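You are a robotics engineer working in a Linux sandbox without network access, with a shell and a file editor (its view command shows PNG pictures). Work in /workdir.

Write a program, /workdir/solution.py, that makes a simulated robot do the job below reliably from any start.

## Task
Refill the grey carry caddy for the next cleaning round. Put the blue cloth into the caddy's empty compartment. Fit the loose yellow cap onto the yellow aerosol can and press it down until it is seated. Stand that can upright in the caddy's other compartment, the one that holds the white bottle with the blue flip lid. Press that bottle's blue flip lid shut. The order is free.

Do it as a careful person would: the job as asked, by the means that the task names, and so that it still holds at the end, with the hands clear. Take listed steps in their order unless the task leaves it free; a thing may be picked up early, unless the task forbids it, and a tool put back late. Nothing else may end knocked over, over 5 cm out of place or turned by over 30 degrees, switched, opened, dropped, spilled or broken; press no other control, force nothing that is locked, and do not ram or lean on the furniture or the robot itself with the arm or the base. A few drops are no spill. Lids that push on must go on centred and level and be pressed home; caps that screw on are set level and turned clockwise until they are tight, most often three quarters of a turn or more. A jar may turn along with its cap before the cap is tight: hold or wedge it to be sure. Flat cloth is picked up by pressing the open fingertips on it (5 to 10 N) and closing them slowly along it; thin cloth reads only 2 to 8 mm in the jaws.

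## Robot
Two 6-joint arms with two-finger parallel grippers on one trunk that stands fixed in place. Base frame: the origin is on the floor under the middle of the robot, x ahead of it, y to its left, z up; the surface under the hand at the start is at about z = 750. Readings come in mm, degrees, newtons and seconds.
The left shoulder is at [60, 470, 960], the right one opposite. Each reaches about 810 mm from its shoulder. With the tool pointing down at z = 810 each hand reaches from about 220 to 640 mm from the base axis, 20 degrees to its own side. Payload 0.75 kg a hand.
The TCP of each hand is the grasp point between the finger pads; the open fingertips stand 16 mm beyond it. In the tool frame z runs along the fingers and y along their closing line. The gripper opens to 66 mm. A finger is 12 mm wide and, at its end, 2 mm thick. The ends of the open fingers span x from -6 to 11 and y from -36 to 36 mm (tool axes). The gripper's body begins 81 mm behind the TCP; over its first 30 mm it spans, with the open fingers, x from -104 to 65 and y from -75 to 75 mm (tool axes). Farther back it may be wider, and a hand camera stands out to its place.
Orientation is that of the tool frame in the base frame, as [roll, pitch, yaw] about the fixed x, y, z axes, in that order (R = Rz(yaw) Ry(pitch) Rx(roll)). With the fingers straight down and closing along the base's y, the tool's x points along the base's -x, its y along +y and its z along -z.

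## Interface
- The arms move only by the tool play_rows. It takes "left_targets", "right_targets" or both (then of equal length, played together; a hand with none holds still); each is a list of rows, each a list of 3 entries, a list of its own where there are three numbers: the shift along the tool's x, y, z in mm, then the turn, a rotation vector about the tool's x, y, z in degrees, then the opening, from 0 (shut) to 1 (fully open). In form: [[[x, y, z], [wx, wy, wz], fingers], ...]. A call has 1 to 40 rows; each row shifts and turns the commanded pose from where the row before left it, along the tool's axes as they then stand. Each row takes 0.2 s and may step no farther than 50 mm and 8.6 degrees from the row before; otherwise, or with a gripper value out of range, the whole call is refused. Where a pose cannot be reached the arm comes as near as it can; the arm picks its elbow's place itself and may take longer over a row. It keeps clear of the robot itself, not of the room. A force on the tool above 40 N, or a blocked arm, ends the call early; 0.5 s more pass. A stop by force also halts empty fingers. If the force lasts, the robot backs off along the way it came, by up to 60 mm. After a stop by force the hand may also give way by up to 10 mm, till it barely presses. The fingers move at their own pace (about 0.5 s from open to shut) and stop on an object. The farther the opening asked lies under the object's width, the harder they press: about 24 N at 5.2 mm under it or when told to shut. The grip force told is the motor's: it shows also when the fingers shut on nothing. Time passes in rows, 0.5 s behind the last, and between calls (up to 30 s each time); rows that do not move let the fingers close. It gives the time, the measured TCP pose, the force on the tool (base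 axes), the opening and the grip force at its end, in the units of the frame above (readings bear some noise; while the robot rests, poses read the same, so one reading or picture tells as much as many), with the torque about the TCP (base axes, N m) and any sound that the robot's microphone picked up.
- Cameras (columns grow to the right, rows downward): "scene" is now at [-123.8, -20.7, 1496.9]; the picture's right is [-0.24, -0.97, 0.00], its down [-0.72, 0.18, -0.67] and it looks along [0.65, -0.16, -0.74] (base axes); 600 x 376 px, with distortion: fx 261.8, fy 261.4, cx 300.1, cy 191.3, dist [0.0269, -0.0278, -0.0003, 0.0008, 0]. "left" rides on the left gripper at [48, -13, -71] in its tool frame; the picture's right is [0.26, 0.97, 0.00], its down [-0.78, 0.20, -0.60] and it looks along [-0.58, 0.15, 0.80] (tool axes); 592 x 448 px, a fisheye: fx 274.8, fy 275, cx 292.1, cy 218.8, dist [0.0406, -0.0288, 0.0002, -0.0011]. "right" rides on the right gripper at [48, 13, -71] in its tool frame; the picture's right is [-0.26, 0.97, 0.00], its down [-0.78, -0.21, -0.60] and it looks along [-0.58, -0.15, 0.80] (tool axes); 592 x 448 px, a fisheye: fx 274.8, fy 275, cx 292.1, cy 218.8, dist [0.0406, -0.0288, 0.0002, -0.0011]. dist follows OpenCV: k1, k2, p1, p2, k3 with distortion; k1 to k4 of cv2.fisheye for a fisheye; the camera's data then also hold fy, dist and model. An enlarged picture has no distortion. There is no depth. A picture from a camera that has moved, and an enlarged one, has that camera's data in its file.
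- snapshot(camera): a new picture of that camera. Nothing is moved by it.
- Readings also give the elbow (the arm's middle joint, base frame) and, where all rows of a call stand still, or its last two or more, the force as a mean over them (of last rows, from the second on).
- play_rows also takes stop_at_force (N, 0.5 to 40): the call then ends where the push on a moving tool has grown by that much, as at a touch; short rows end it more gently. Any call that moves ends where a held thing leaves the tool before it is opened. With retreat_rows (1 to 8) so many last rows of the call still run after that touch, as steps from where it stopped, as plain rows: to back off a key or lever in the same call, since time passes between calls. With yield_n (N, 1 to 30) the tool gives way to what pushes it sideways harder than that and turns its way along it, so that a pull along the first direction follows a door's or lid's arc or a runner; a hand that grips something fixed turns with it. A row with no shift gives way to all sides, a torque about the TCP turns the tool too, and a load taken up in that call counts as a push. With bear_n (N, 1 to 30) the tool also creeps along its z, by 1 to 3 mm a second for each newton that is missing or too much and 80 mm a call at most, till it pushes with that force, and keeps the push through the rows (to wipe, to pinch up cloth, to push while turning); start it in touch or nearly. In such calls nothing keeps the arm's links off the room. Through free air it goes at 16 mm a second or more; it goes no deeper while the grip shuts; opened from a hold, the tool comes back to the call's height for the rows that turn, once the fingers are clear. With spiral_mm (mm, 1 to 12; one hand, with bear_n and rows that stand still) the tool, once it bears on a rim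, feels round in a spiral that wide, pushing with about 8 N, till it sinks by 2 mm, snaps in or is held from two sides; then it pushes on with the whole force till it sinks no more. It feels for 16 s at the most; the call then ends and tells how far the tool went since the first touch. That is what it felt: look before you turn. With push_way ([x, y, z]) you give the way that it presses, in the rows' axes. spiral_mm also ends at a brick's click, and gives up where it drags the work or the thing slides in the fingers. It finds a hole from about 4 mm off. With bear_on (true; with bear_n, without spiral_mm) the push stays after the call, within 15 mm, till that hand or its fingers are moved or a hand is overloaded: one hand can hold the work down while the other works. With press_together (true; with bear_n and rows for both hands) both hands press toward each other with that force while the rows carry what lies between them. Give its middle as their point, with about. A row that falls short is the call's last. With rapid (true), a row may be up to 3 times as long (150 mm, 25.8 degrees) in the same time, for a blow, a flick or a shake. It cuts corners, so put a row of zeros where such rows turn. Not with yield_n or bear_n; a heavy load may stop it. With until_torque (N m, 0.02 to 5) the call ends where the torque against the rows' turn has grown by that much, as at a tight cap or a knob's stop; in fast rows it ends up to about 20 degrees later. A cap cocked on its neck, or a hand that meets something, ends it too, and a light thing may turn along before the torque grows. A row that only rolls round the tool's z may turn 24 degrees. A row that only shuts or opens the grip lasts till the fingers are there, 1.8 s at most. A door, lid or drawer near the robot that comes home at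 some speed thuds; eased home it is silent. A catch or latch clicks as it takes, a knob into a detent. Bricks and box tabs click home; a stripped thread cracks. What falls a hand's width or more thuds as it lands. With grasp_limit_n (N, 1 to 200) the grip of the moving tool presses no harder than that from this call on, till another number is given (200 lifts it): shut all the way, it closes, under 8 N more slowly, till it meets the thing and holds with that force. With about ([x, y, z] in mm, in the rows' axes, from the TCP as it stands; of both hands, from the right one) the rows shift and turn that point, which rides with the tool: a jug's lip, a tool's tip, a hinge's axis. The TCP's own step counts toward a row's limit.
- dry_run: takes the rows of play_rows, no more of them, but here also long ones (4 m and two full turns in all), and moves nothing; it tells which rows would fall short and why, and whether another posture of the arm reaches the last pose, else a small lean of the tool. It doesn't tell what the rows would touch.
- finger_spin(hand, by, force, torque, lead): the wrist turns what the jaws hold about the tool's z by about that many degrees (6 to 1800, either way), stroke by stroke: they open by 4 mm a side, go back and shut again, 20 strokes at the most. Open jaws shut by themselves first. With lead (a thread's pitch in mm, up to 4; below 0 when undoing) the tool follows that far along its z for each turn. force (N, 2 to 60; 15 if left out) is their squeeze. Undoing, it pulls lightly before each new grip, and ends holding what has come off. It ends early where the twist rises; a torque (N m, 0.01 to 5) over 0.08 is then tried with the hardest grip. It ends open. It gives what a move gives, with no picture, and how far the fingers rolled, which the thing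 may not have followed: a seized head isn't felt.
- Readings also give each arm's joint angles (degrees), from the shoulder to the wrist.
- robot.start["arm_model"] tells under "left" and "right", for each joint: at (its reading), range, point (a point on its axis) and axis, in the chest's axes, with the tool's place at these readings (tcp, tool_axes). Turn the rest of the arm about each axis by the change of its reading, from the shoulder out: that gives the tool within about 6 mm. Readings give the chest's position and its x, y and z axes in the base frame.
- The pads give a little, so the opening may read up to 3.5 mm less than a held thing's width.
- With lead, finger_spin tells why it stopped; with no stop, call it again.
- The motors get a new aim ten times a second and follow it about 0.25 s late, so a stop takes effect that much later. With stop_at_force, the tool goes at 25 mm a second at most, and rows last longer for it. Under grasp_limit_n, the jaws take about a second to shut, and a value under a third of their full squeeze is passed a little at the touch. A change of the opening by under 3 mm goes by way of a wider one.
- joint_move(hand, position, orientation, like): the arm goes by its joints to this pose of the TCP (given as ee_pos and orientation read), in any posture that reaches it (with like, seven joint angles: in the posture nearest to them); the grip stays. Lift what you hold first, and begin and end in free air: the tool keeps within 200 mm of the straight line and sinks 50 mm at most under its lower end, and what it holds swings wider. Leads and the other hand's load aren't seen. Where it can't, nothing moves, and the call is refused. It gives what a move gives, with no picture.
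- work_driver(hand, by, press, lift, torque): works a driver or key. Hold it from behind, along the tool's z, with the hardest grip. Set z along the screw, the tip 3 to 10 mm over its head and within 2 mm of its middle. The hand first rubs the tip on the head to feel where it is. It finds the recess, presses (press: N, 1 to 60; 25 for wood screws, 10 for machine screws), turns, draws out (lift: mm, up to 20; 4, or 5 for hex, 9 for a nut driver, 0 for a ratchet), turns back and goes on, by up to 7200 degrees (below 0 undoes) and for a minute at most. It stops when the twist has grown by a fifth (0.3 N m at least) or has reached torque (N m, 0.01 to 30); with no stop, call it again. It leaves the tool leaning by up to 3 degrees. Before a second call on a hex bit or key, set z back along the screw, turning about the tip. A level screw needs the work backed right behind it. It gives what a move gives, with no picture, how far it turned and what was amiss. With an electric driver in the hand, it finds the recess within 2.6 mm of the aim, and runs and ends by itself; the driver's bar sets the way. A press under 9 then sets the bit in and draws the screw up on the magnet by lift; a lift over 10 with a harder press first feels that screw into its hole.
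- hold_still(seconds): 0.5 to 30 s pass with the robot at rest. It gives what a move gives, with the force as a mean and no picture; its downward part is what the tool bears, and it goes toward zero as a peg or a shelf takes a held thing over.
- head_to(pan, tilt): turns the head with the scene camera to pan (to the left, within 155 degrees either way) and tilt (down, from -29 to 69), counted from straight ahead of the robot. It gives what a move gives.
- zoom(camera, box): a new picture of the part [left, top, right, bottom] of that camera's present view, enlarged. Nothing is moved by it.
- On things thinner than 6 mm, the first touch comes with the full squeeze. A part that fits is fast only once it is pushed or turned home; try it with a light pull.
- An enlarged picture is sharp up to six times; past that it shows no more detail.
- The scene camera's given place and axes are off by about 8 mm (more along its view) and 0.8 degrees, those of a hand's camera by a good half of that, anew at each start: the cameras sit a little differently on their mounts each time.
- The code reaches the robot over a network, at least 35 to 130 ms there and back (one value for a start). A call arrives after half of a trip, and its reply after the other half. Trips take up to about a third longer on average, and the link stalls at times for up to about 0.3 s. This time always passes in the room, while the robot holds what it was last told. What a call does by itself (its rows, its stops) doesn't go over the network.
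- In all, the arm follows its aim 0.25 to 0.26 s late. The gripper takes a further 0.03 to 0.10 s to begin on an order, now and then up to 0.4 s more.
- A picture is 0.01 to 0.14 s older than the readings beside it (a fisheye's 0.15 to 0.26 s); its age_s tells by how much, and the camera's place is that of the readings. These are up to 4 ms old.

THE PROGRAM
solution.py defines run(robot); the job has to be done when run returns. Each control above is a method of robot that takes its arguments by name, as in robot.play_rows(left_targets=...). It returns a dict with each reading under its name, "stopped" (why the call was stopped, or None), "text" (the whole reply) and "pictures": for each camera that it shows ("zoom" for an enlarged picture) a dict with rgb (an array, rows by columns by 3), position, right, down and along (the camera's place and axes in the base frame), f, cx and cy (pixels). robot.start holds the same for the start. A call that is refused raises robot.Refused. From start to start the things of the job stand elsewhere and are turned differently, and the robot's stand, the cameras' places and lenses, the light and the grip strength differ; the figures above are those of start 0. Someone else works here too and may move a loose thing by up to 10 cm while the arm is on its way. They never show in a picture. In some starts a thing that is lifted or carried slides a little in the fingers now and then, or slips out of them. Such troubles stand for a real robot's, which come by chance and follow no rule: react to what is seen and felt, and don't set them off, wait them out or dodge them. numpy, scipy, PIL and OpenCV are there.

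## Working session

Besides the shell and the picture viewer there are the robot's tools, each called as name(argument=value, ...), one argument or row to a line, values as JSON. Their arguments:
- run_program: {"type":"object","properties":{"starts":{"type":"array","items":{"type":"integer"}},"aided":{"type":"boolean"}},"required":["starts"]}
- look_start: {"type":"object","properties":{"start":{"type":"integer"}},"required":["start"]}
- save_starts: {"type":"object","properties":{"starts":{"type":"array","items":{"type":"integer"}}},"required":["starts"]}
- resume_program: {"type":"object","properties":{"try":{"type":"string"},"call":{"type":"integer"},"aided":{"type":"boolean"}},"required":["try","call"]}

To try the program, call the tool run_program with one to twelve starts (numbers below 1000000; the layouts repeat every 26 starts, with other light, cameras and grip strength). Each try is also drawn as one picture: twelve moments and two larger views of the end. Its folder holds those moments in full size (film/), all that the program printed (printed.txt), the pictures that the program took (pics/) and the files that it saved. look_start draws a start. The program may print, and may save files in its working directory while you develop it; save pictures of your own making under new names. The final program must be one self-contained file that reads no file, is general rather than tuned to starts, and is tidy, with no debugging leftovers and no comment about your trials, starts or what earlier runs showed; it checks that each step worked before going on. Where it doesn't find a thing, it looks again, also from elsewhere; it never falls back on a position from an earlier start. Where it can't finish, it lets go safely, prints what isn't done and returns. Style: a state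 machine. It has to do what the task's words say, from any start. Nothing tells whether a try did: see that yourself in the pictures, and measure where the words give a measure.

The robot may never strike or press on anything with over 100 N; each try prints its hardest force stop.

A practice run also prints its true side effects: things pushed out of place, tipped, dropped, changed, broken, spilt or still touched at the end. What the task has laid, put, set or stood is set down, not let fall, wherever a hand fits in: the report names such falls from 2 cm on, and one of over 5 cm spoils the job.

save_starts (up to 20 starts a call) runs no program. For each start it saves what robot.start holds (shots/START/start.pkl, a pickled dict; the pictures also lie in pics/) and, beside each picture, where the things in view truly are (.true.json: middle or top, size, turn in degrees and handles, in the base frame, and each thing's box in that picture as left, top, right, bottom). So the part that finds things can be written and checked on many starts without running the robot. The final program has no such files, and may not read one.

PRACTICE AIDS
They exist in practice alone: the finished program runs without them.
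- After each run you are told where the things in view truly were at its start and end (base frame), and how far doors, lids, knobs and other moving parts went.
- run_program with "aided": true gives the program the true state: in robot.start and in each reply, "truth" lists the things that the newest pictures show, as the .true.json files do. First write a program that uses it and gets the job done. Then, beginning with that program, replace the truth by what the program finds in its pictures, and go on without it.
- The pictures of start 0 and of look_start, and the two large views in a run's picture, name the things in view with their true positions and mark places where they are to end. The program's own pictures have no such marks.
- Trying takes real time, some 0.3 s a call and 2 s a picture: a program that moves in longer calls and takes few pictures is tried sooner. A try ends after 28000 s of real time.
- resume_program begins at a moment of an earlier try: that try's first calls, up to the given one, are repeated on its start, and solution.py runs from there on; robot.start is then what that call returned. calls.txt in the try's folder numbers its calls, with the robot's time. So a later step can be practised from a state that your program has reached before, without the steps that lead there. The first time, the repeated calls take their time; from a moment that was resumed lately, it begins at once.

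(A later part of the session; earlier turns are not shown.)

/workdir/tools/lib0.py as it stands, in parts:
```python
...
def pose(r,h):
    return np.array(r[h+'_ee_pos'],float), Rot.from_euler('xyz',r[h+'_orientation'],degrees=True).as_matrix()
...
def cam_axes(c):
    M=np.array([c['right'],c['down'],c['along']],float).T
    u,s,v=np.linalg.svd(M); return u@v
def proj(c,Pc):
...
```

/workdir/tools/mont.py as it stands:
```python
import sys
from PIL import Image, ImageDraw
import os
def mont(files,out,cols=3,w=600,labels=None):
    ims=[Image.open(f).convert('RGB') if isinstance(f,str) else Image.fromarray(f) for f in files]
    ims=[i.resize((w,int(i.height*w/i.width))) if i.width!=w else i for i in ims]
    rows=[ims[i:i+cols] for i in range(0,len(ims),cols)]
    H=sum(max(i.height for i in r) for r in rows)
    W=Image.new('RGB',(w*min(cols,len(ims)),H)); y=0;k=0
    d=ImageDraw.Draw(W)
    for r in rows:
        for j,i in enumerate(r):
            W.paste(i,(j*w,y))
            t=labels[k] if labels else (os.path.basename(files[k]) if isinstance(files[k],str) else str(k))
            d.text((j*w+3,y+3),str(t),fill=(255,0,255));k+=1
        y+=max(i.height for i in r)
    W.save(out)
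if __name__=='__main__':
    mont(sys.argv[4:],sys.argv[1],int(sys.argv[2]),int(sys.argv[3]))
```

View /workdir/view/a.png

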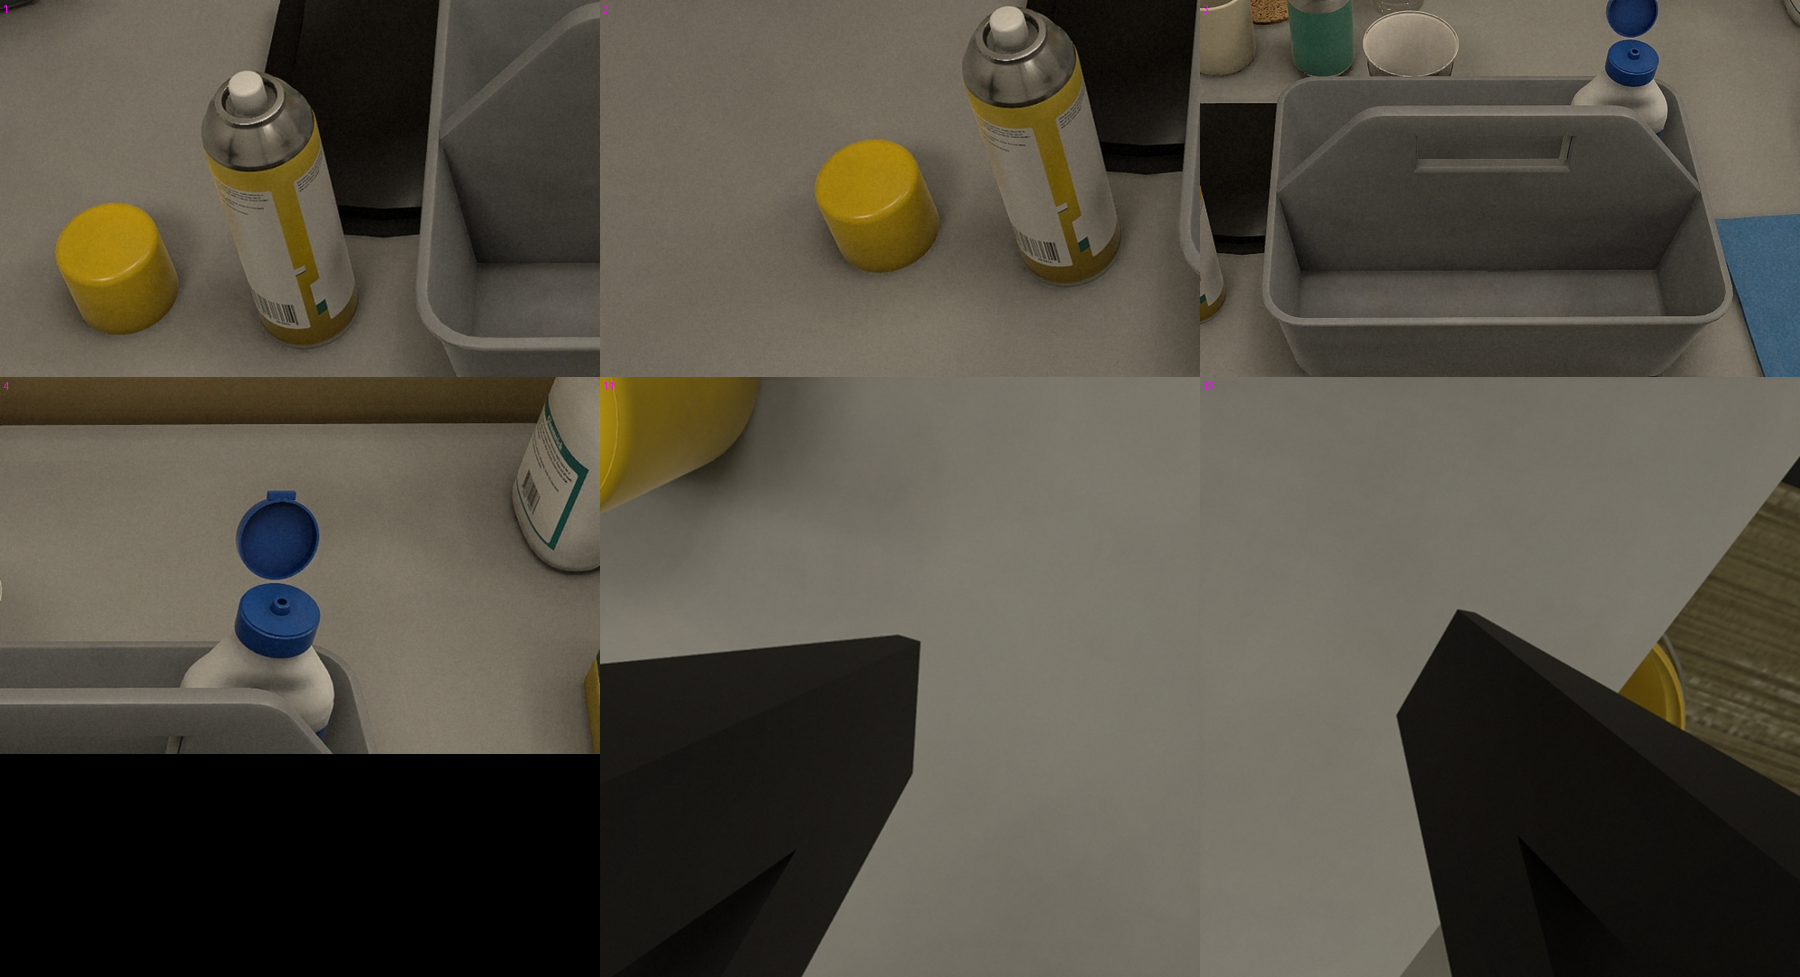

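View /workdir/view/b.png

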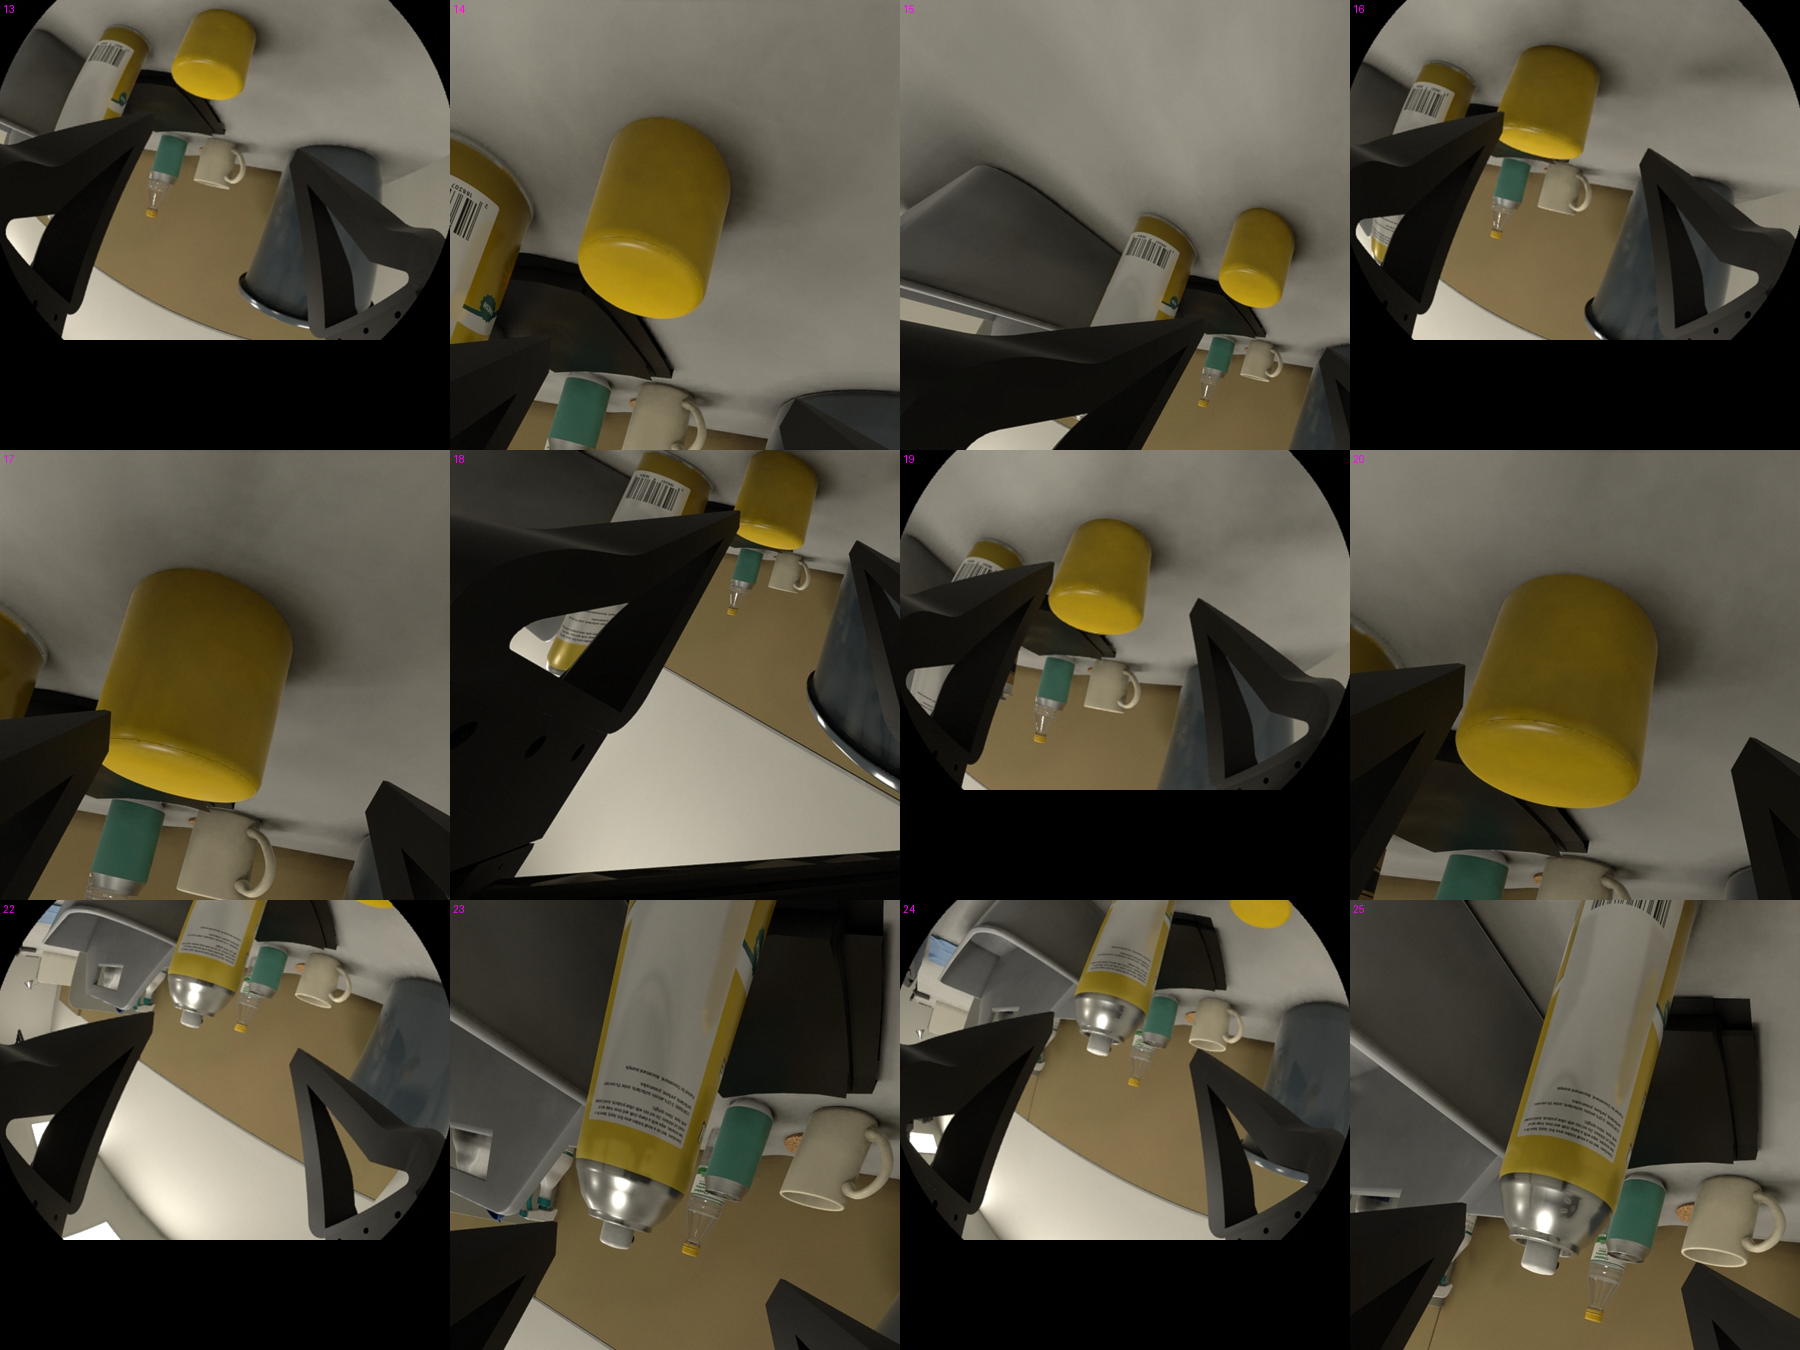

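```bash
cd /workdir; python3 - <<'E'
import pickle,sys
sys.path.insert(0,'tools')
from mont import mont
L=pickle.load(open('runs/005_start0/log.pkl','rb'))
idx=[28,30,32,33,34,36,38,40,42,43,45,47]
mont([L[i]['pic']['rgb'] for i in idx],'view/b.png',4,450,idx)
E
```

```text
(no output)
```

View /workdir/view/b.png

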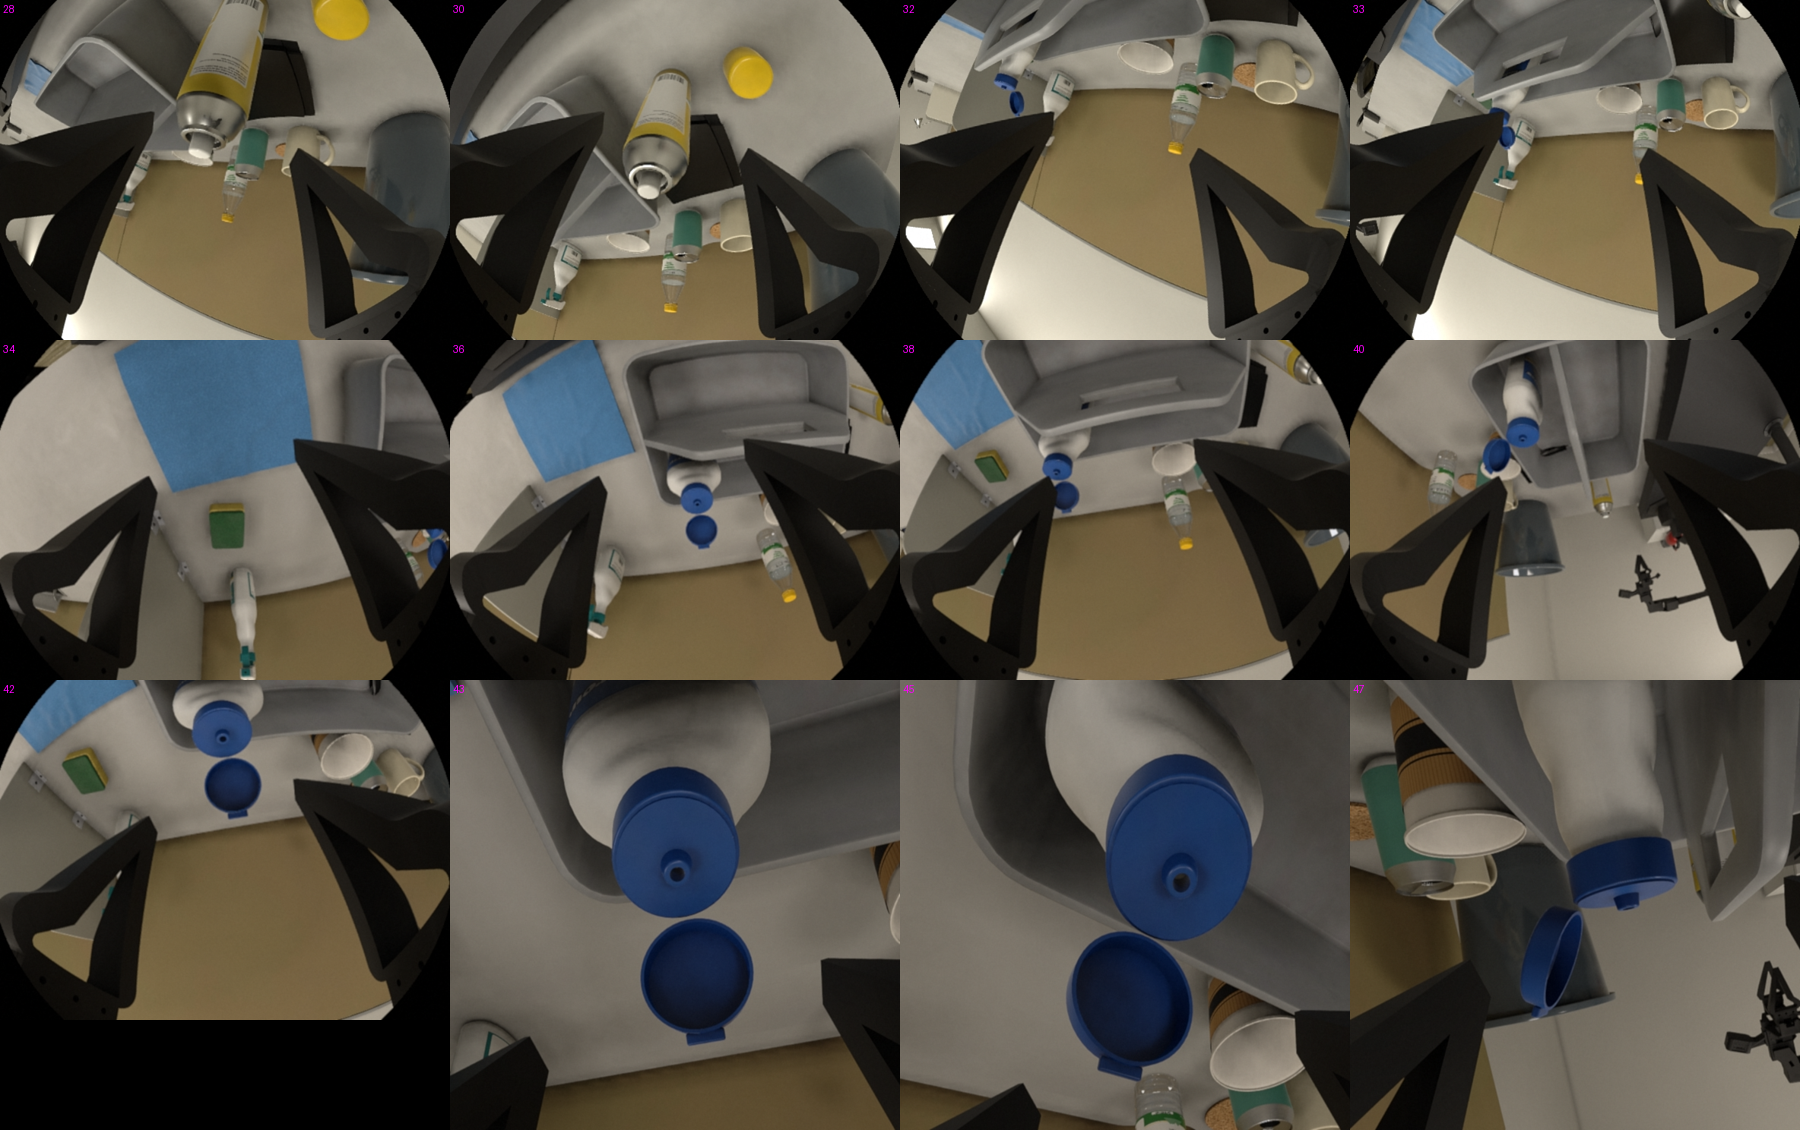

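```bash
mkdir -p /workdir/src; cd /workdir; cat > tools/meas1.py <<'E'
import pickle,sys,numpy as np,cv2
sys.path.insert(0,'tools')
from lib0 import *
from scipy.optimize import least_squares
L=pickle.load(open('runs/005_start0/log.pkl','rb'))
c=L[0]['pic']; R0=cam_axes(c); p0=c['position']
im=c['rgb'].astype(float)
m=((im[...,2]-im[...,0])>25).astype(np.uint8)
n,lab,st,ce=cv2.connectedComponentsWithStats(m); k=1+np.argmax(st[1:,4])
cn=max(cv2.findContours((lab==k).astype(np.uint8),cv2.RETR_EXTERNAL,cv2.CHAIN_APPROX_NONE)[0],key=len)
print(cv2.approxPolyDP(cn,2,True)[:,0].tolist())
obs=[(1,(370,270,802),(107,241)),(1,(360,166,945),(246,82)),(2,(370,270,802),(265,178)),(2,(360,166,945),(408,17)),(4,(449,-201,960),(283,225)),(3,(457,-572,754),None),(3,(440,-315,755),(516,219))]
obs=[o for o in obs if o[2]]
def res(x):
    R=Rot.from_rotvec(x[3:]/57.3).as_matrix()@R0
    return np.r_[np.concatenate([(proj(L[i]['pic'],(np.array(P)-p0-x[:3])@R)[0]-uv)*1200/L[i]['pic']['f'] for i,P,uv in obs]),x[:3]/5,x[3:]/.5]
s=least_squares(res,np.zeros(6)); print(s.x.round(2),s.fun.round(1))
R=Rot.from_rotvec(s.x[3:]/57.3).as_matrix()@R0; p=p0+s.x[:3]
def back(i,uv,ax,val):
    c=L[i]['pic']; d=R@np.array([(uv[0]-c['cx'])/c['f'],(uv[1]-c['cy'])/c['f'],1]); return (p+d*(val-p[ax])/d[ax]).round(1)
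print('near rim',back(3,(300,324),0,260),'far rim',back(3,(150,76),0,520))
for nm,uv in dict(topL=(165,113),topR=(430,113),topback=(300,106),topfront=(300,114),endL=(78,190),endR=(498,190),slotTL=(217,136),slotBR=(368,168),floorL=(100,270),floorR=(458,270)).items(): print(nm,back(3,uv,0,390),back(3,uv,0,384))
print(back(3,(63,300),2,865),back(3,(530,300),2,865),back(3,(300,317),2,865))
cv2.imwrite('view/a.png',cv2.resize(np.clip(L[3]['pic']['rgb'][...,::-1]*1.7,0,255).astype(np.uint8),None,fx=2.5,fy=2.5,interpolation=cv2.INTER_CUBIC))
E
python3 tools/meas1.py
```

```text
[[387, 196], [406, 253], [489, 253], [455, 191]]
[ 6.16 -3.79  3.15  0.08  0.03 -0.75] [-0.5  0.6 -0.1 -1.3  1.1  0.9 -0.4 -0.9  0.3  1.2 -0.2 -0.5  1.2 -0.8
  0.6  0.2  0.1 -1.5]
near rim [260.  -87.5 866.6] far rim [520.   27.  867.8]
topL [390.   10.9 956.6] [384.   10.7 963. ]
topR [ 390.  -188.2  953.8] [ 384.  -186.1  960.1]
topback [390.  -89.7 962.7] [384.  -88.7 969. ]
topfront [390.  -90.4 954.1] [384.  -89.4 960.4]
endL [390.   84.2 866.3] [384.   83.2 873.7]
endR [ 390.  -262.2  860.5] [ 384.  -259.2  868. ]
slotTL [390.  -28.5 930.4] [384.  -28.2 937.1]
slotBR [ 390.  -150.4  890.4] [ 384.  -148.7  897.5]
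floorL [390.   74.9 750. ] [384.   74.  758.8]
floorR [ 390.  -253.9  743.6] [ 384.  -250.9  752.5]
[284.3  89.5 865. ] [ 279.7 -262.8  865. ] [267.  -88.2 865. ]
```

View /workdir/view/a.png

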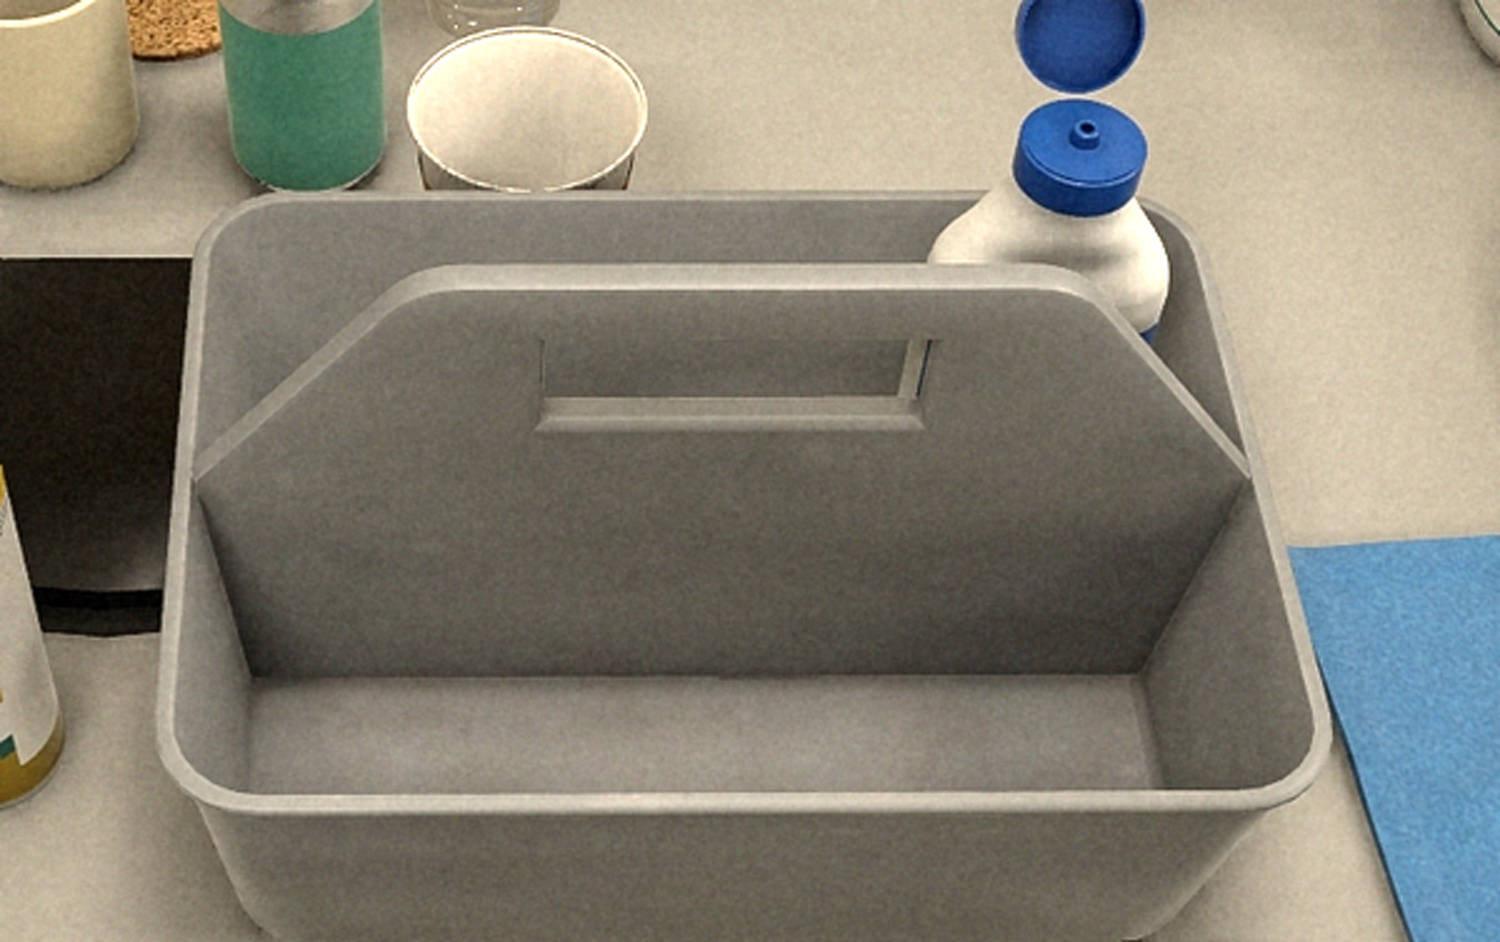

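```bash
cd /workdir; cat > src/a_geometry.py <<'E'
import cv2
import numpy as np
from scipy.optimize import least_squares
from scipy.spatial.transform import Rotation

UP = np.array([0.0, 0.0, 1.0])
TABLE_Z = 750.0


# ---------------------------------------------------------------- geometry

def vec(*values):
    return np.array(values, dtype=float)


def norm(v):
    return float(np.linalg.norm(v))


def unit(v):
    return v / np.maximum(np.linalg.norm(v, axis=-1, keepdims=True), 1e-9)


def turn(rotvec):
    """Rotation matrix of a rotation vector in degrees."""
    return Rotation.from_rotvec(rotvec, degrees=True).as_matrix()


def turn_vector(matrix):
    return Rotation.from_matrix(matrix).as_rotvec(degrees=True)


def turn_onto(a, b):
    """Smallest rotation that takes direction a to direction b."""
    return turn(unit(np.cross(a, b)) * angle_between(a, b))


def angle_between(a, b):
    return float(np.degrees(np.arctan2(norm(np.cross(a, b)), np.dot(a, b))))


def heading(azimuth):
    return vec(np.cos(np.radians(azimuth)), np.sin(np.radians(azimuth)), 0.0)


def azimuth_of(v):
    return float(np.degrees(np.arctan2(v[1], v[0])))


def wrap(angle, period=360.0):
    return (angle + period / 2) % period - period / 2


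def tool_axes(azimuth, tilt=0.0):
    """Fingers down, swung by `tilt` toward `azimuth`; the hand camera looks that way too."""
    return turn(UP * azimuth) @ turn(vec(0, -tilt, 0)) @ np.diag([-1.0, 1.0, -1.0])


class Pose:
    """A place `p` and axes `R` (columns)."""

    def __init__(self, p, R=None):
        self.p = np.array(p, dtype=float)
        self.R = np.eye(3) if R is None else np.array(R, dtype=float)

    def __matmul__(self, other):
        return Pose(self.place(other.p), self.R @ other.R)

    def inverse(self):
        return Pose(-self.R.T @ self.p, self.R.T)

    def place(self, points):
        return np.asarray(points, dtype=float) @ self.R.T + self.p

    def local(self, points):
        return (np.asarray(points, dtype=float) - self.p) @ self.R

    def shifted(self, shift):
        return Pose(self.p + shift, self.R)

    @property
    def axis(self):
        return self.R[:, 2]

    @property
    def yaw(self):
        return azimuth_of(self.R[:, 0])


# ---------------------------------------------------------------- pictures

class View:
    """A picture together with the camera that took it."""

    def __init__(self, picture):
        self.data = picture
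        u, _, v = np.linalg.svd(np.array([picture[k] for k in ("right", "down", "along")], dtype=float).T)
        self.pose = Pose(picture["position"], u @ v)
        self.rgb = cv2.GaussianBlur(np.asarray(picture["rgb"], dtype=np.float32), (0, 0), 0.7)
        self.height, self.width = self.rgb.shape[:2]
        self.f = float(picture["f"])
        self.usable = np.ones((self.height, self.width), dtype=np.uint8)
        if picture.get("model") == "fisheye":
            rows, columns = np.mgrid[:self.height, :self.width]
            self.usable[np.hypot(columns - picture["cx"], rows - picture["cy"]) > 1.04 * self.f] = 0

    def project(self, points):
        x, y, z = np.moveaxis(self.pose.local(points), -1, 0)
        model, k = self.data.get("model"), self.data.get("dist")
        if model == "fisheye":
            r = np.hypot(x, y) + 1e-9
            t = np.minimum(np.arctan2(r, z), 1.4)
            scale = t * (1 + k[0] * t ** 2 + k[1] * t ** 4 + k[2] * t ** 6 + k[3] * t ** 8) / r
            a, b = x * scale, y * scale
        else:
            a, b = x / np.maximum(z, 1e-3), y / np.maximum(z, 1e-3)
            if model is not None:
                r2 = np.minimum(a * a + b * b, 2.2)
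                scale = 1 + k[0] * r2 + k[1] * r2 ** 2 + k[4] * r2 ** 3
                a, b = (a * scale + 2 * k[2] * a * b + k[3] * (r2 + 2 * a * a),
                        b * scale + 2 * k[3] * a * b + k[2] * (r2 + 2 * b * b))
        return np.stack([self.f * a + self.data["cx"], self.data.get("fy", self.f) * b + self.data["cy"]], axis=-1)

    def sample(self, points):
        """Colours at these points, and whether each lies in the usable part of the picture."""
        uv = np.clip(self.project(points), -9.0, 9999.0).astype(np.float32)
        flat = uv.reshape(-1, 2)
        padded = np.pad(flat, ((0, -len(flat) % 512), (0, 0))).reshape(-1, 512, 2)
        colour = cv2.remap(self.rgb, padded, None, cv2.INTER_LINEAR, borderMode=cv2.BORDER_REPLICATE)
        seen = cv2.remap(self.usable, padded, None, cv2.INTER_NEAREST)
        return (colour.reshape(-1, 3)[:len(flat)].reshape(uv.shape[:-1] + (3,)),
                seen.ravel()[:len(flat)].reshape(uv.shape[:-1]) > 0)


def yellowness(rgb):
    r, g, b = np.moveaxis(rgb, -1, 0)
    return np.clip(((np.minimum(r, g) - b) / (np.maximum(r, g) + 12.0) - 0.2) / 0.4, 0.0, 1.0)


def blueness(rgb):
    r, g, b = np.moveaxis(rgb, -1, 0)
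    return np.clip(((b - r) / (b + 12.0) - 0.1) / 0.3, 0.0, 1.0) * np.clip((b - g) / (0.08 * b + 1.0), 0.0, 1.0)


def brightness(rgb):
    return np.log(rgb.mean(axis=-1) + 8.0)
E
cat > tools/unwrap.py <<'E'
import pickle,sys
sys.path.insert(0,'src'); sys.path.insert(0,'tools')
from a_geometry import *
from mont import mont
L=pickle.load(open('runs/005_start0/log.pkl','rb'))
v=View(L[1]['pic']); v.pose=Pose(v.pose.p+[6.16,-3.79,3.15],turn(vec(.08,.03,-.75))@v.pose.R)
th=np.radians(np.arange(110,290,.5)); z=np.arange(200,-10,-.25)
P=np.stack([360+28.5*np.cos(th)[None]+0*z[:,None],166+28.5*np.sin(th)[None]+0*z[:,None],750+z[:,None]+0*th[None]],-1)
im=np.clip(v.sample(P)[0]*1.6,0,255).astype(np.uint8)
for k in range(0,201,10): cv2.putText(im,'-%d'%k,(160,int((200-k)*4)+4),0,.4,(255,0,255))
cv2.imwrite('view/a.png',np.hstack([im,cv2.resize(np.clip(L[23]['pic']['rgb'][290:500,130:340]*1.5,0,255).astype(np.uint8),(840,840),interpolation=cv2.INTER_CUBIC)])[...,::-1])
print(L[23]['pic']['rgb'].shape,L[11]['pic']['rgb'].shape,L[11]['box'],L[11]['pic']['f'])
E
python3 tools/unwrap.py
```

```text
(592, 592, 3) (592, 592, 3) [150, 110, 260, 210] 1237.7
```

View /workdir/view/a.png

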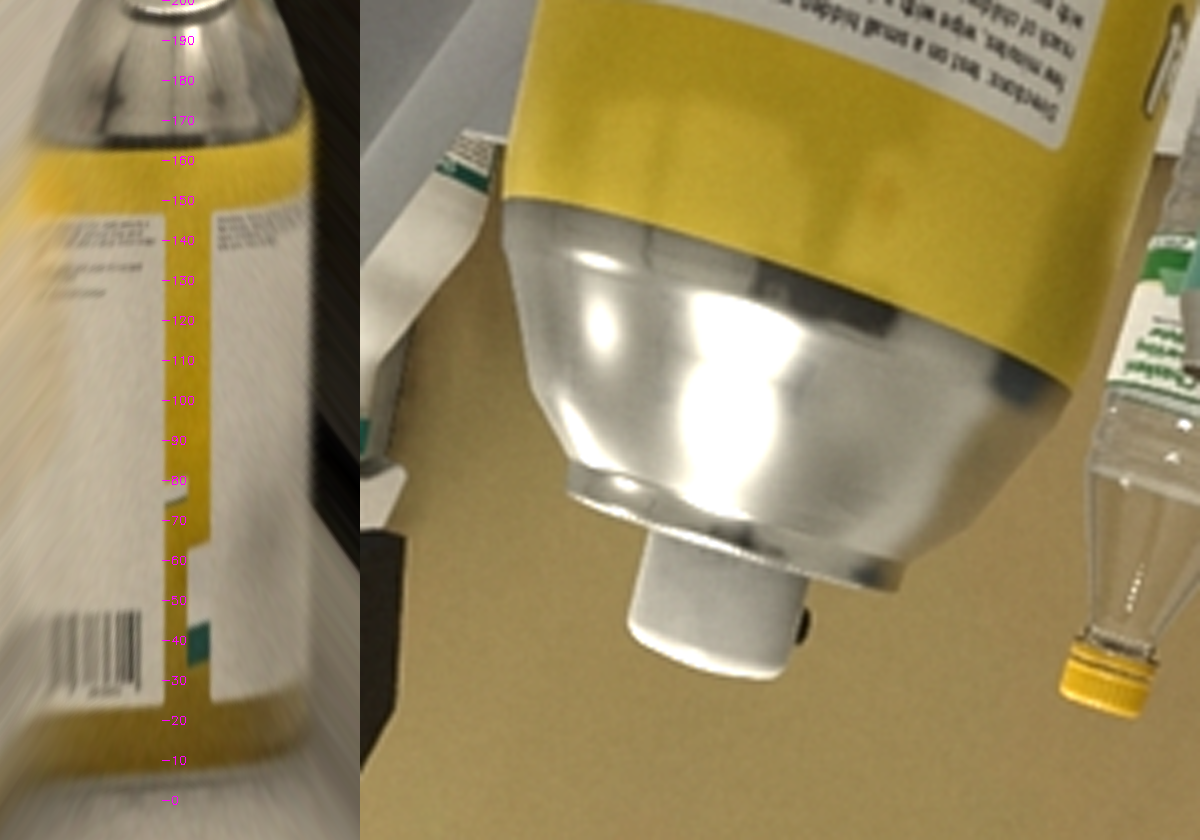

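```bash
cd /workdir; cat > src/b_fit.py <<'E'


# ---------------------------------------------------------------- fitting outlines to pictures

class Outline:
    """Edge points of a model: place, direction of the edge, and the side on which its colour fades."""

    def __init__(self, eye, parts):
        parts = [part for part in parts if len(part[1])]
        self.colour = np.concatenate([np.full(len(p), COLOURS.index(c)) for c, p, _, _ in parts])
        self.points = np.concatenate([p for _, p, _, _ in parts])
        self.along = unit(np.concatenate([np.broadcast_to(t, p.shape) for _, p, t, _ in parts]))
        outward = np.concatenate([np.broadcast_to(o, p.shape) for _, p, _, o in parts])
        across = unit(np.cross(self.points - eye, self.along))
        self.across = across * np.sign(np.sum(across * outward, axis=1))[:, None]


def darkness(rgb):
    return np.clip(rgb.max(axis=-1), 0.0, 90.0) / -50.0


COLOURS = [yellowness, blueness, brightness, darkness]


def line(colour, start, end, outward, count):
    start, end = np.asarray(start, dtype=float), np.asarray(end, dtype=float)
    return colour, start + np.linspace(0, 1, count)[:, None] * (end - start), end - start, np.asarray(outward, float)


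def arc(colour, radius, z, middle, half_angle, outward, count):
    """Part of a circle round the model's axis; `outward` is (radial, axial)."""
    a = middle + np.linspace(-half_angle, half_angle, count)
    radial = np.stack([np.cos(a), np.sin(a), 0 * a], axis=1)
    return colour, radial * radius + UP * z, np.cross(UP, radial), radial * outward[0] + UP * outward[1]


def facing(eye, radius):
    """Middle and half width of the side of a cylinder that faces the eye."""
    return np.arctan2(eye[1], eye[0]), np.arccos(min(radius / max(np.hypot(eye[0], eye[1]), 1e-6), 1.0))


def cylinder_sides(colour, eye, radius, low, high, count):
    middle, half = facing(eye, radius)
    if half < 0.2:
        return []
    sides = [heading(np.degrees(middle + s * half)) for s in (-1, 1)]
    return [line(colour, side * radius + UP * low, side * radius + UP * high, side, count) for side in sides]


def rounded_edge(colour, eye, radius, top, fillet, count):
    """Silhouette of a cylinder's rounded top edge."""
    a = np.arctan2(eye[1], eye[0]) + np.pi + np.linspace(-np.pi, np.pi, count, endpoint=False)
    radial = np.stack([np.cos(a), np.sin(a), 0 * a], axis=1)
    core = radial * (radius - fillet) + UP * (top - fillet)
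    out, up = np.sum((eye - core) * radial, axis=1), (eye - core)[:, 2]
    slope = np.arctan2(up, out) - np.arccos(np.minimum(fillet / np.hypot(out, up), 1.0))
    slope = np.radians(wrap(np.degrees(slope)))
    keep = (slope > 0.03) & (slope < np.pi / 2)
    normal = radial * np.cos(slope)[:, None] + UP * np.sin(slope)[:, None]
    return colour, (core + normal * fillet)[keep], np.cross(UP, radial)[keep], normal[keep]


def channels(outline, rgb):
    """Each edge point's own colour measure; the first axis of `rgb` runs over the points."""
    values = np.zeros(rgb.shape[:-1], dtype=np.float32)
    for index in np.unique(outline.colour):
        values[outline.colour == index] = COLOURS[index](rgb[outline.colour == index])
    return values


def find_edges(view, pose, outline, reach):
    """Offset (mm) and strength of the model's edge near each outline point, and which points are in view."""
    points, across, along = pose.place(outline.points), outline.across @ pose.R.T, outline.along @ pose.R.T
    pixel = 1.0 / np.maximum(np.linalg.norm(view.project(points + across) - view.project(points), axis=1), 1e-3)
    step = np.maximum(0.75 * pixel, reach / 14.0)
    ticks = np.arange(-17, 18)
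    grid = (points[:, None, None] + (step[:, None] * ticks)[..., None, None] * across[:, None, None]
            + (step[:, None, None, None] * vec(-2, 0, 2)[:, None]) * along[:, None, None])
    rgb, seen = view.sample(grid)
    rgb, seen = rgb.mean(axis=2), seen.all(axis=2)
    values = channels(outline, rgb)
    fall = (values[:, :-4] + values[:, 1:-3] - values[:, 3:-1] - values[:, 4:]) / 2
    change = np.linalg.norm(np.sqrt(rgb[:, 1:-3] + 4) - np.sqrt(rgb[:, 3:-1] + 4), axis=2)
    fall = np.where(seen[:, :-4] & seen[:, 4:], np.maximum(fall, 0.0), 0.0)
    response = np.sqrt(fall) * change
    distance = ticks[2:-2] * step[:, None] / np.maximum(reach, 2.5 * step)[:, None]
    best = 1 + np.argmax((response * np.exp(-distance ** 2) * (np.abs(distance) < 1.2))[:, 1:-1], axis=1)
    rows = np.arange(len(best))
    before, peak, after = (response[rows, best + i] for i in (-1, 0, 1))
    offset = (ticks[2:-2][best] + np.clip(0.5 * (after - before) / np.maximum(2 * peak - before - after, 1e-6), -1, 1))
    strength = np.where(peak >= np.maximum(before, after), fall[rows, best], 0.0)
    return offset * step, strength, seen[:, 14:21].all(axis=1), pixel


class Fit:
    """A fitted pose, the share of its visible outline that the pictures confirm, and the share that is visible."""

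    def __init__(self, pose, support, visible):
        self.pose, self.support, self.visible = pose, support, visible


def refine(views, model, pose, spread, reaches=(6, 4, 3, 2, 1.5, 1), prior=None):
    """Fits the model's outline to edges; `spread` is the prior's freedom (x, y, z in mm, three turns in degrees)."""
    prior = pose if prior is None else prior
    support = visible = 0.0
    for reach in reaches:
        found = []
        for view in views:
            eye = pose.local(view.pose.p)
            outline = Outline(eye, model(eye))
            offset, strength, seen, pixel = find_edges(view, pose, outline, reach)
            arm, across = outline.points @ pose.R.T, outline.across @ pose.R.T
            found.append((np.hstack([across, np.radians(np.cross(arm, across))]), offset,
                          np.clip(strength / 0.12 - 0.3, 0.0, 1.0) * seen, seen, pixel))
        jacobian, offset, weight, seen, pixel = (np.concatenate(column) for column in zip(*found))
        noise = np.maximum(0.8 * pixel, 0.2)
        drift = np.concatenate([pose.p - prior.p, turn_vector(pose.R @ prior.R.T)])
        stiffness = np.diag(1.0 / np.asarray(spread, dtype=float) ** 2)
        move = np.zeros(6)
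        for width in (1.2, 0.9, 0.7, 0.5, 0.5):
            error = (offset - jacobian @ move) / np.maximum(width * reach, 2.5 * noise)
            w = weight * np.maximum(1 - error ** 2, 0.0) ** 2 / (3 * noise) ** 2
            move = np.linalg.solve((jacobian.T * w) @ jacobian + stiffness, (jacobian.T * w) @ offset - stiffness @ drift)
        pose = Pose(pose.p + move[:3], turn(move[3:]) @ pose.R)
        agrees = (np.abs(offset - jacobian @ move) < np.maximum(2 * noise, 0.7)) & (weight > 0.5)
        support, visible = agrees.sum() / max(seen.sum(), 0.3 * len(seen)), seen.mean()
    return Fit(pose, support, visible)


def outline_scores(view, model, pose, shifts, width, ceiling=0.6):
    """How well the colours fall off across the outline when the model is moved by each of the shifts."""
    eye = pose.local(view.pose.p)
    outline = Outline(eye, model(eye))
    points, across = pose.place(outline.points), outline.across @ pose.R.T * width
    inner, seen = view.sample((points - across)[:, None] + shifts)
    outer, seen_too = view.sample((points + across)[:, None] + shifts)
    fall = np.clip(channels(outline, inner) - channels(outline, outer), -0.3 * ceiling, ceiling) / ceiling
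    seen &= seen_too
    return (fall * seen).sum(axis=0) / np.maximum(seen.sum(axis=0), 0.6 * len(points))


def level_grid(radius, step):
    ticks = np.arange(-round(radius / step), round(radius / step) + 1) * float(step)
    return np.array([(x, y, 0.0) for x in ticks for y in ticks])


def peaks(scores, places, count, apart):
    """Indices of the best scores whose places lie well apart."""
    scores, chosen = scores.copy(), []
    while len(chosen) < count and scores.max() > 0:
        chosen.append(int(np.argmax(scores)))
        scores[np.linalg.norm(places - places[chosen[-1]], axis=1) < apart] = 0
    return chosen
E
cat > src/c_models.py <<'E'


# ---------------------------------------------------------------- the things' shapes (mm)

CAP_RADIUS, CAP_HEIGHT, CAP_FILLET = 28.5, 52.0, 4.0
CAN_RADIUS, CAN_HEIGHT = 27.5, 195.0
LABEL_LOW, LABEL_HIGH, LABEL_BAND = 4.0, 160.0, 16.0


def cap_model(eye):
    """The cap, from the middle of its open lower end."""
    middle, half = facing(eye, CAP_RADIUS)
    return (cylinder_sides(yellowness, eye, CAP_RADIUS, 2, CAP_HEIGHT - CAP_FILLET - 1, 14)
            + [arc(yellowness, CAP_RADIUS, 0.0, middle, 0.93 * half, (0, -1), 22),
               rounded_edge(yellowness, eye, CAP_RADIUS, CAP_HEIGHT, CAP_FILLET, 48)])


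def can_model(eye):
    """The bare can, from the middle of its foot: the yellow bands at both ends of its label."""
    middle, half = facing(eye, CAN_RADIUS)
    return (cylinder_sides(yellowness, eye, CAN_RADIUS, LABEL_LOW + 2, LABEL_LOW + LABEL_BAND - 2, 7)
            + cylinder_sides(yellowness, eye, CAN_RADIUS, LABEL_HIGH - LABEL_BAND + 2, LABEL_HIGH - 2, 9)
            + [arc(yellowness, CAN_RADIUS, LABEL_LOW, middle, 0.85 * half, (0, -1), 16),
               arc(yellowness, CAN_RADIUS, LABEL_HIGH, middle, 0.85 * half, (0, 1), 22)])
E
cat > tools/dev.py <<'E'
import pickle,sys,json,glob,time
sys.path.insert(0,'/workdir/tools')
from mont import mont
for f in sorted(glob.glob('/workdir/src/*.py')): exec(compile(open(f).read(),f,'exec'))
np.set_printoptions(suppress=True,linewidth=200,precision=2)
def draw(view,items,gain=1.3,reach=1.5):
    im=np.ascontiguousarray(np.clip(view.data['rgb']*gain,0,255).astype(np.uint8))
    im[view.usable==0]=im[view.usable==0]//2+np.array([40,0,0],np.uint8)
    for model,pose in items:
        eye=pose.local(view.pose.p); o=Outline(eye,model(eye))
        off,st,seen,px=find_edges(view,pose,o,reach)
        for (u,v),a,s,k,p in zip(view.project(pose.place(o.points)),off,st,seen,px):
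            ok=abs(a)<max(.7,1.6*p) and s>.096
            if abs(u)<5000 and abs(v)<5000: cv2.circle(im,(int(u*16),int(v*16)),24,(0,255,0) if ok and k else (255,0,0) if k else (0,100,255),-1,cv2.LINE_AA,4)
    return im
def search(view,model,pose,radius,step,width):
    g=level_grid(radius,step); s=outline_scores(view,model,pose,g,width); return pose.shifted(g[np.argmax(s)]),s.max()
E
cat > tools/t1.py <<'E'
exec(open('/workdir/tools/dev.py').read())
L=pickle.load(open('runs/005_start0/log.pkl','rb'))
ims=[];lab=[]
for nm,model,P,idx in (('cap',cap_model,(370,270,750),(1,2,13,14,16,17,19,20)),('can',can_model,(360,166,750),(1,2,22,23,24,25,28,29,30,31))):
  for i in idx:
    v=View(L[i]['pic']); p=Pose(P)
    p,s=search(v,model,p,50,4,3)
    p,s=search(v,model,p,10,2,2)
    f=refine([v],model,p,(30,30,30,5,5,.01),reaches=(8,6,4,3,2,1.5,1,1))
    print(nm,i,'%.2f'%s,f.pose.p-P,turn_vector(f.pose.R),'%.2f %.2f'%(f.support,f.visible))
    if 'box' in L[i]: ims.append(draw(v,[(model,f.pose)])); lab.append(i)
mont(ims,'view/a.png',4,450,lab)
E
python3 tools/t1.py
```

```text
cap 1 0.83 [  5.39  18.58 -23.39] [ 1.09 -0.66  0.  ] 0.77 1.00
cap 2 0.85 [  5.71  18.26 -23.06] [ 0.08 -1.28  0.01] 0.75 1.00
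cap 13 0.82 [-3.67 -5.34  1.45] [ 3.96 -1.85  0.02] 0.56 1.00
cap 14 0.87 [-4.15 -4.55  2.03] [ 4.03 -1.1  -0.05] 0.61 1.00
cap 16 0.71 [-7.77 -8.88  5.09] [ 0.88 -4.92  0.  ] 0.51 1.00
cap 17 0.67 [-7.87 -7.72  5.2 ] [ 2.02 -4.69 -0.  ] 0.70 1.00
cap 19 0.68 [-3.1  -3.59  5.42] [ 2.9  -2.06 -0.01] 0.51 1.00
cap 20 0.68 [-3.17 -3.19  6.53] [ 2.09 -4.25 -0.01] 0.77 1.00
can 1 0.55 [-10.65   9.49   2.42] [ 0.25 -0.13 -0.  ] 0.60 1.00
can 2 0.57 [-9.96  9.72  1.84] [ 0.21 -0.16  0.  ] 0.67 1.00
can 22 0.70 [  8.12 -33.07   0.21] [ 1.46 -1.29  0.  ] 0.53 0.57
can 23 0.72 [  1.96 -19.77   2.08] [ 1.84 -1.86 -0.  ] 0.65 0.57
can 24 0.76 [3.61 2.78 5.79] [ 1.53 -3.74 -0.01] 0.93 0.57
can 25 0.68 [5.38 3.55 7.23] [ 1.26 -4.78  0.01] 0.83 0.69
can 28 0.52 [ 1.49  4.21 10.51] [ 1.14 -3.44 -0.  ] 0.77 0.74
can 29 0.42 [ 3.33  6.31 10.22] [ 2.   -3.87 -0.  ] 0.66 1.00
can 30 0.31 [ 5.71  4.36 14.  ] [ 1.36 -3.01 -0.  ] 0.59 1.00
can 31 0.35 [ 6.99  4.25 12.45] [ 1.5  -3.06 -0.  ] 0.66 1.00
```

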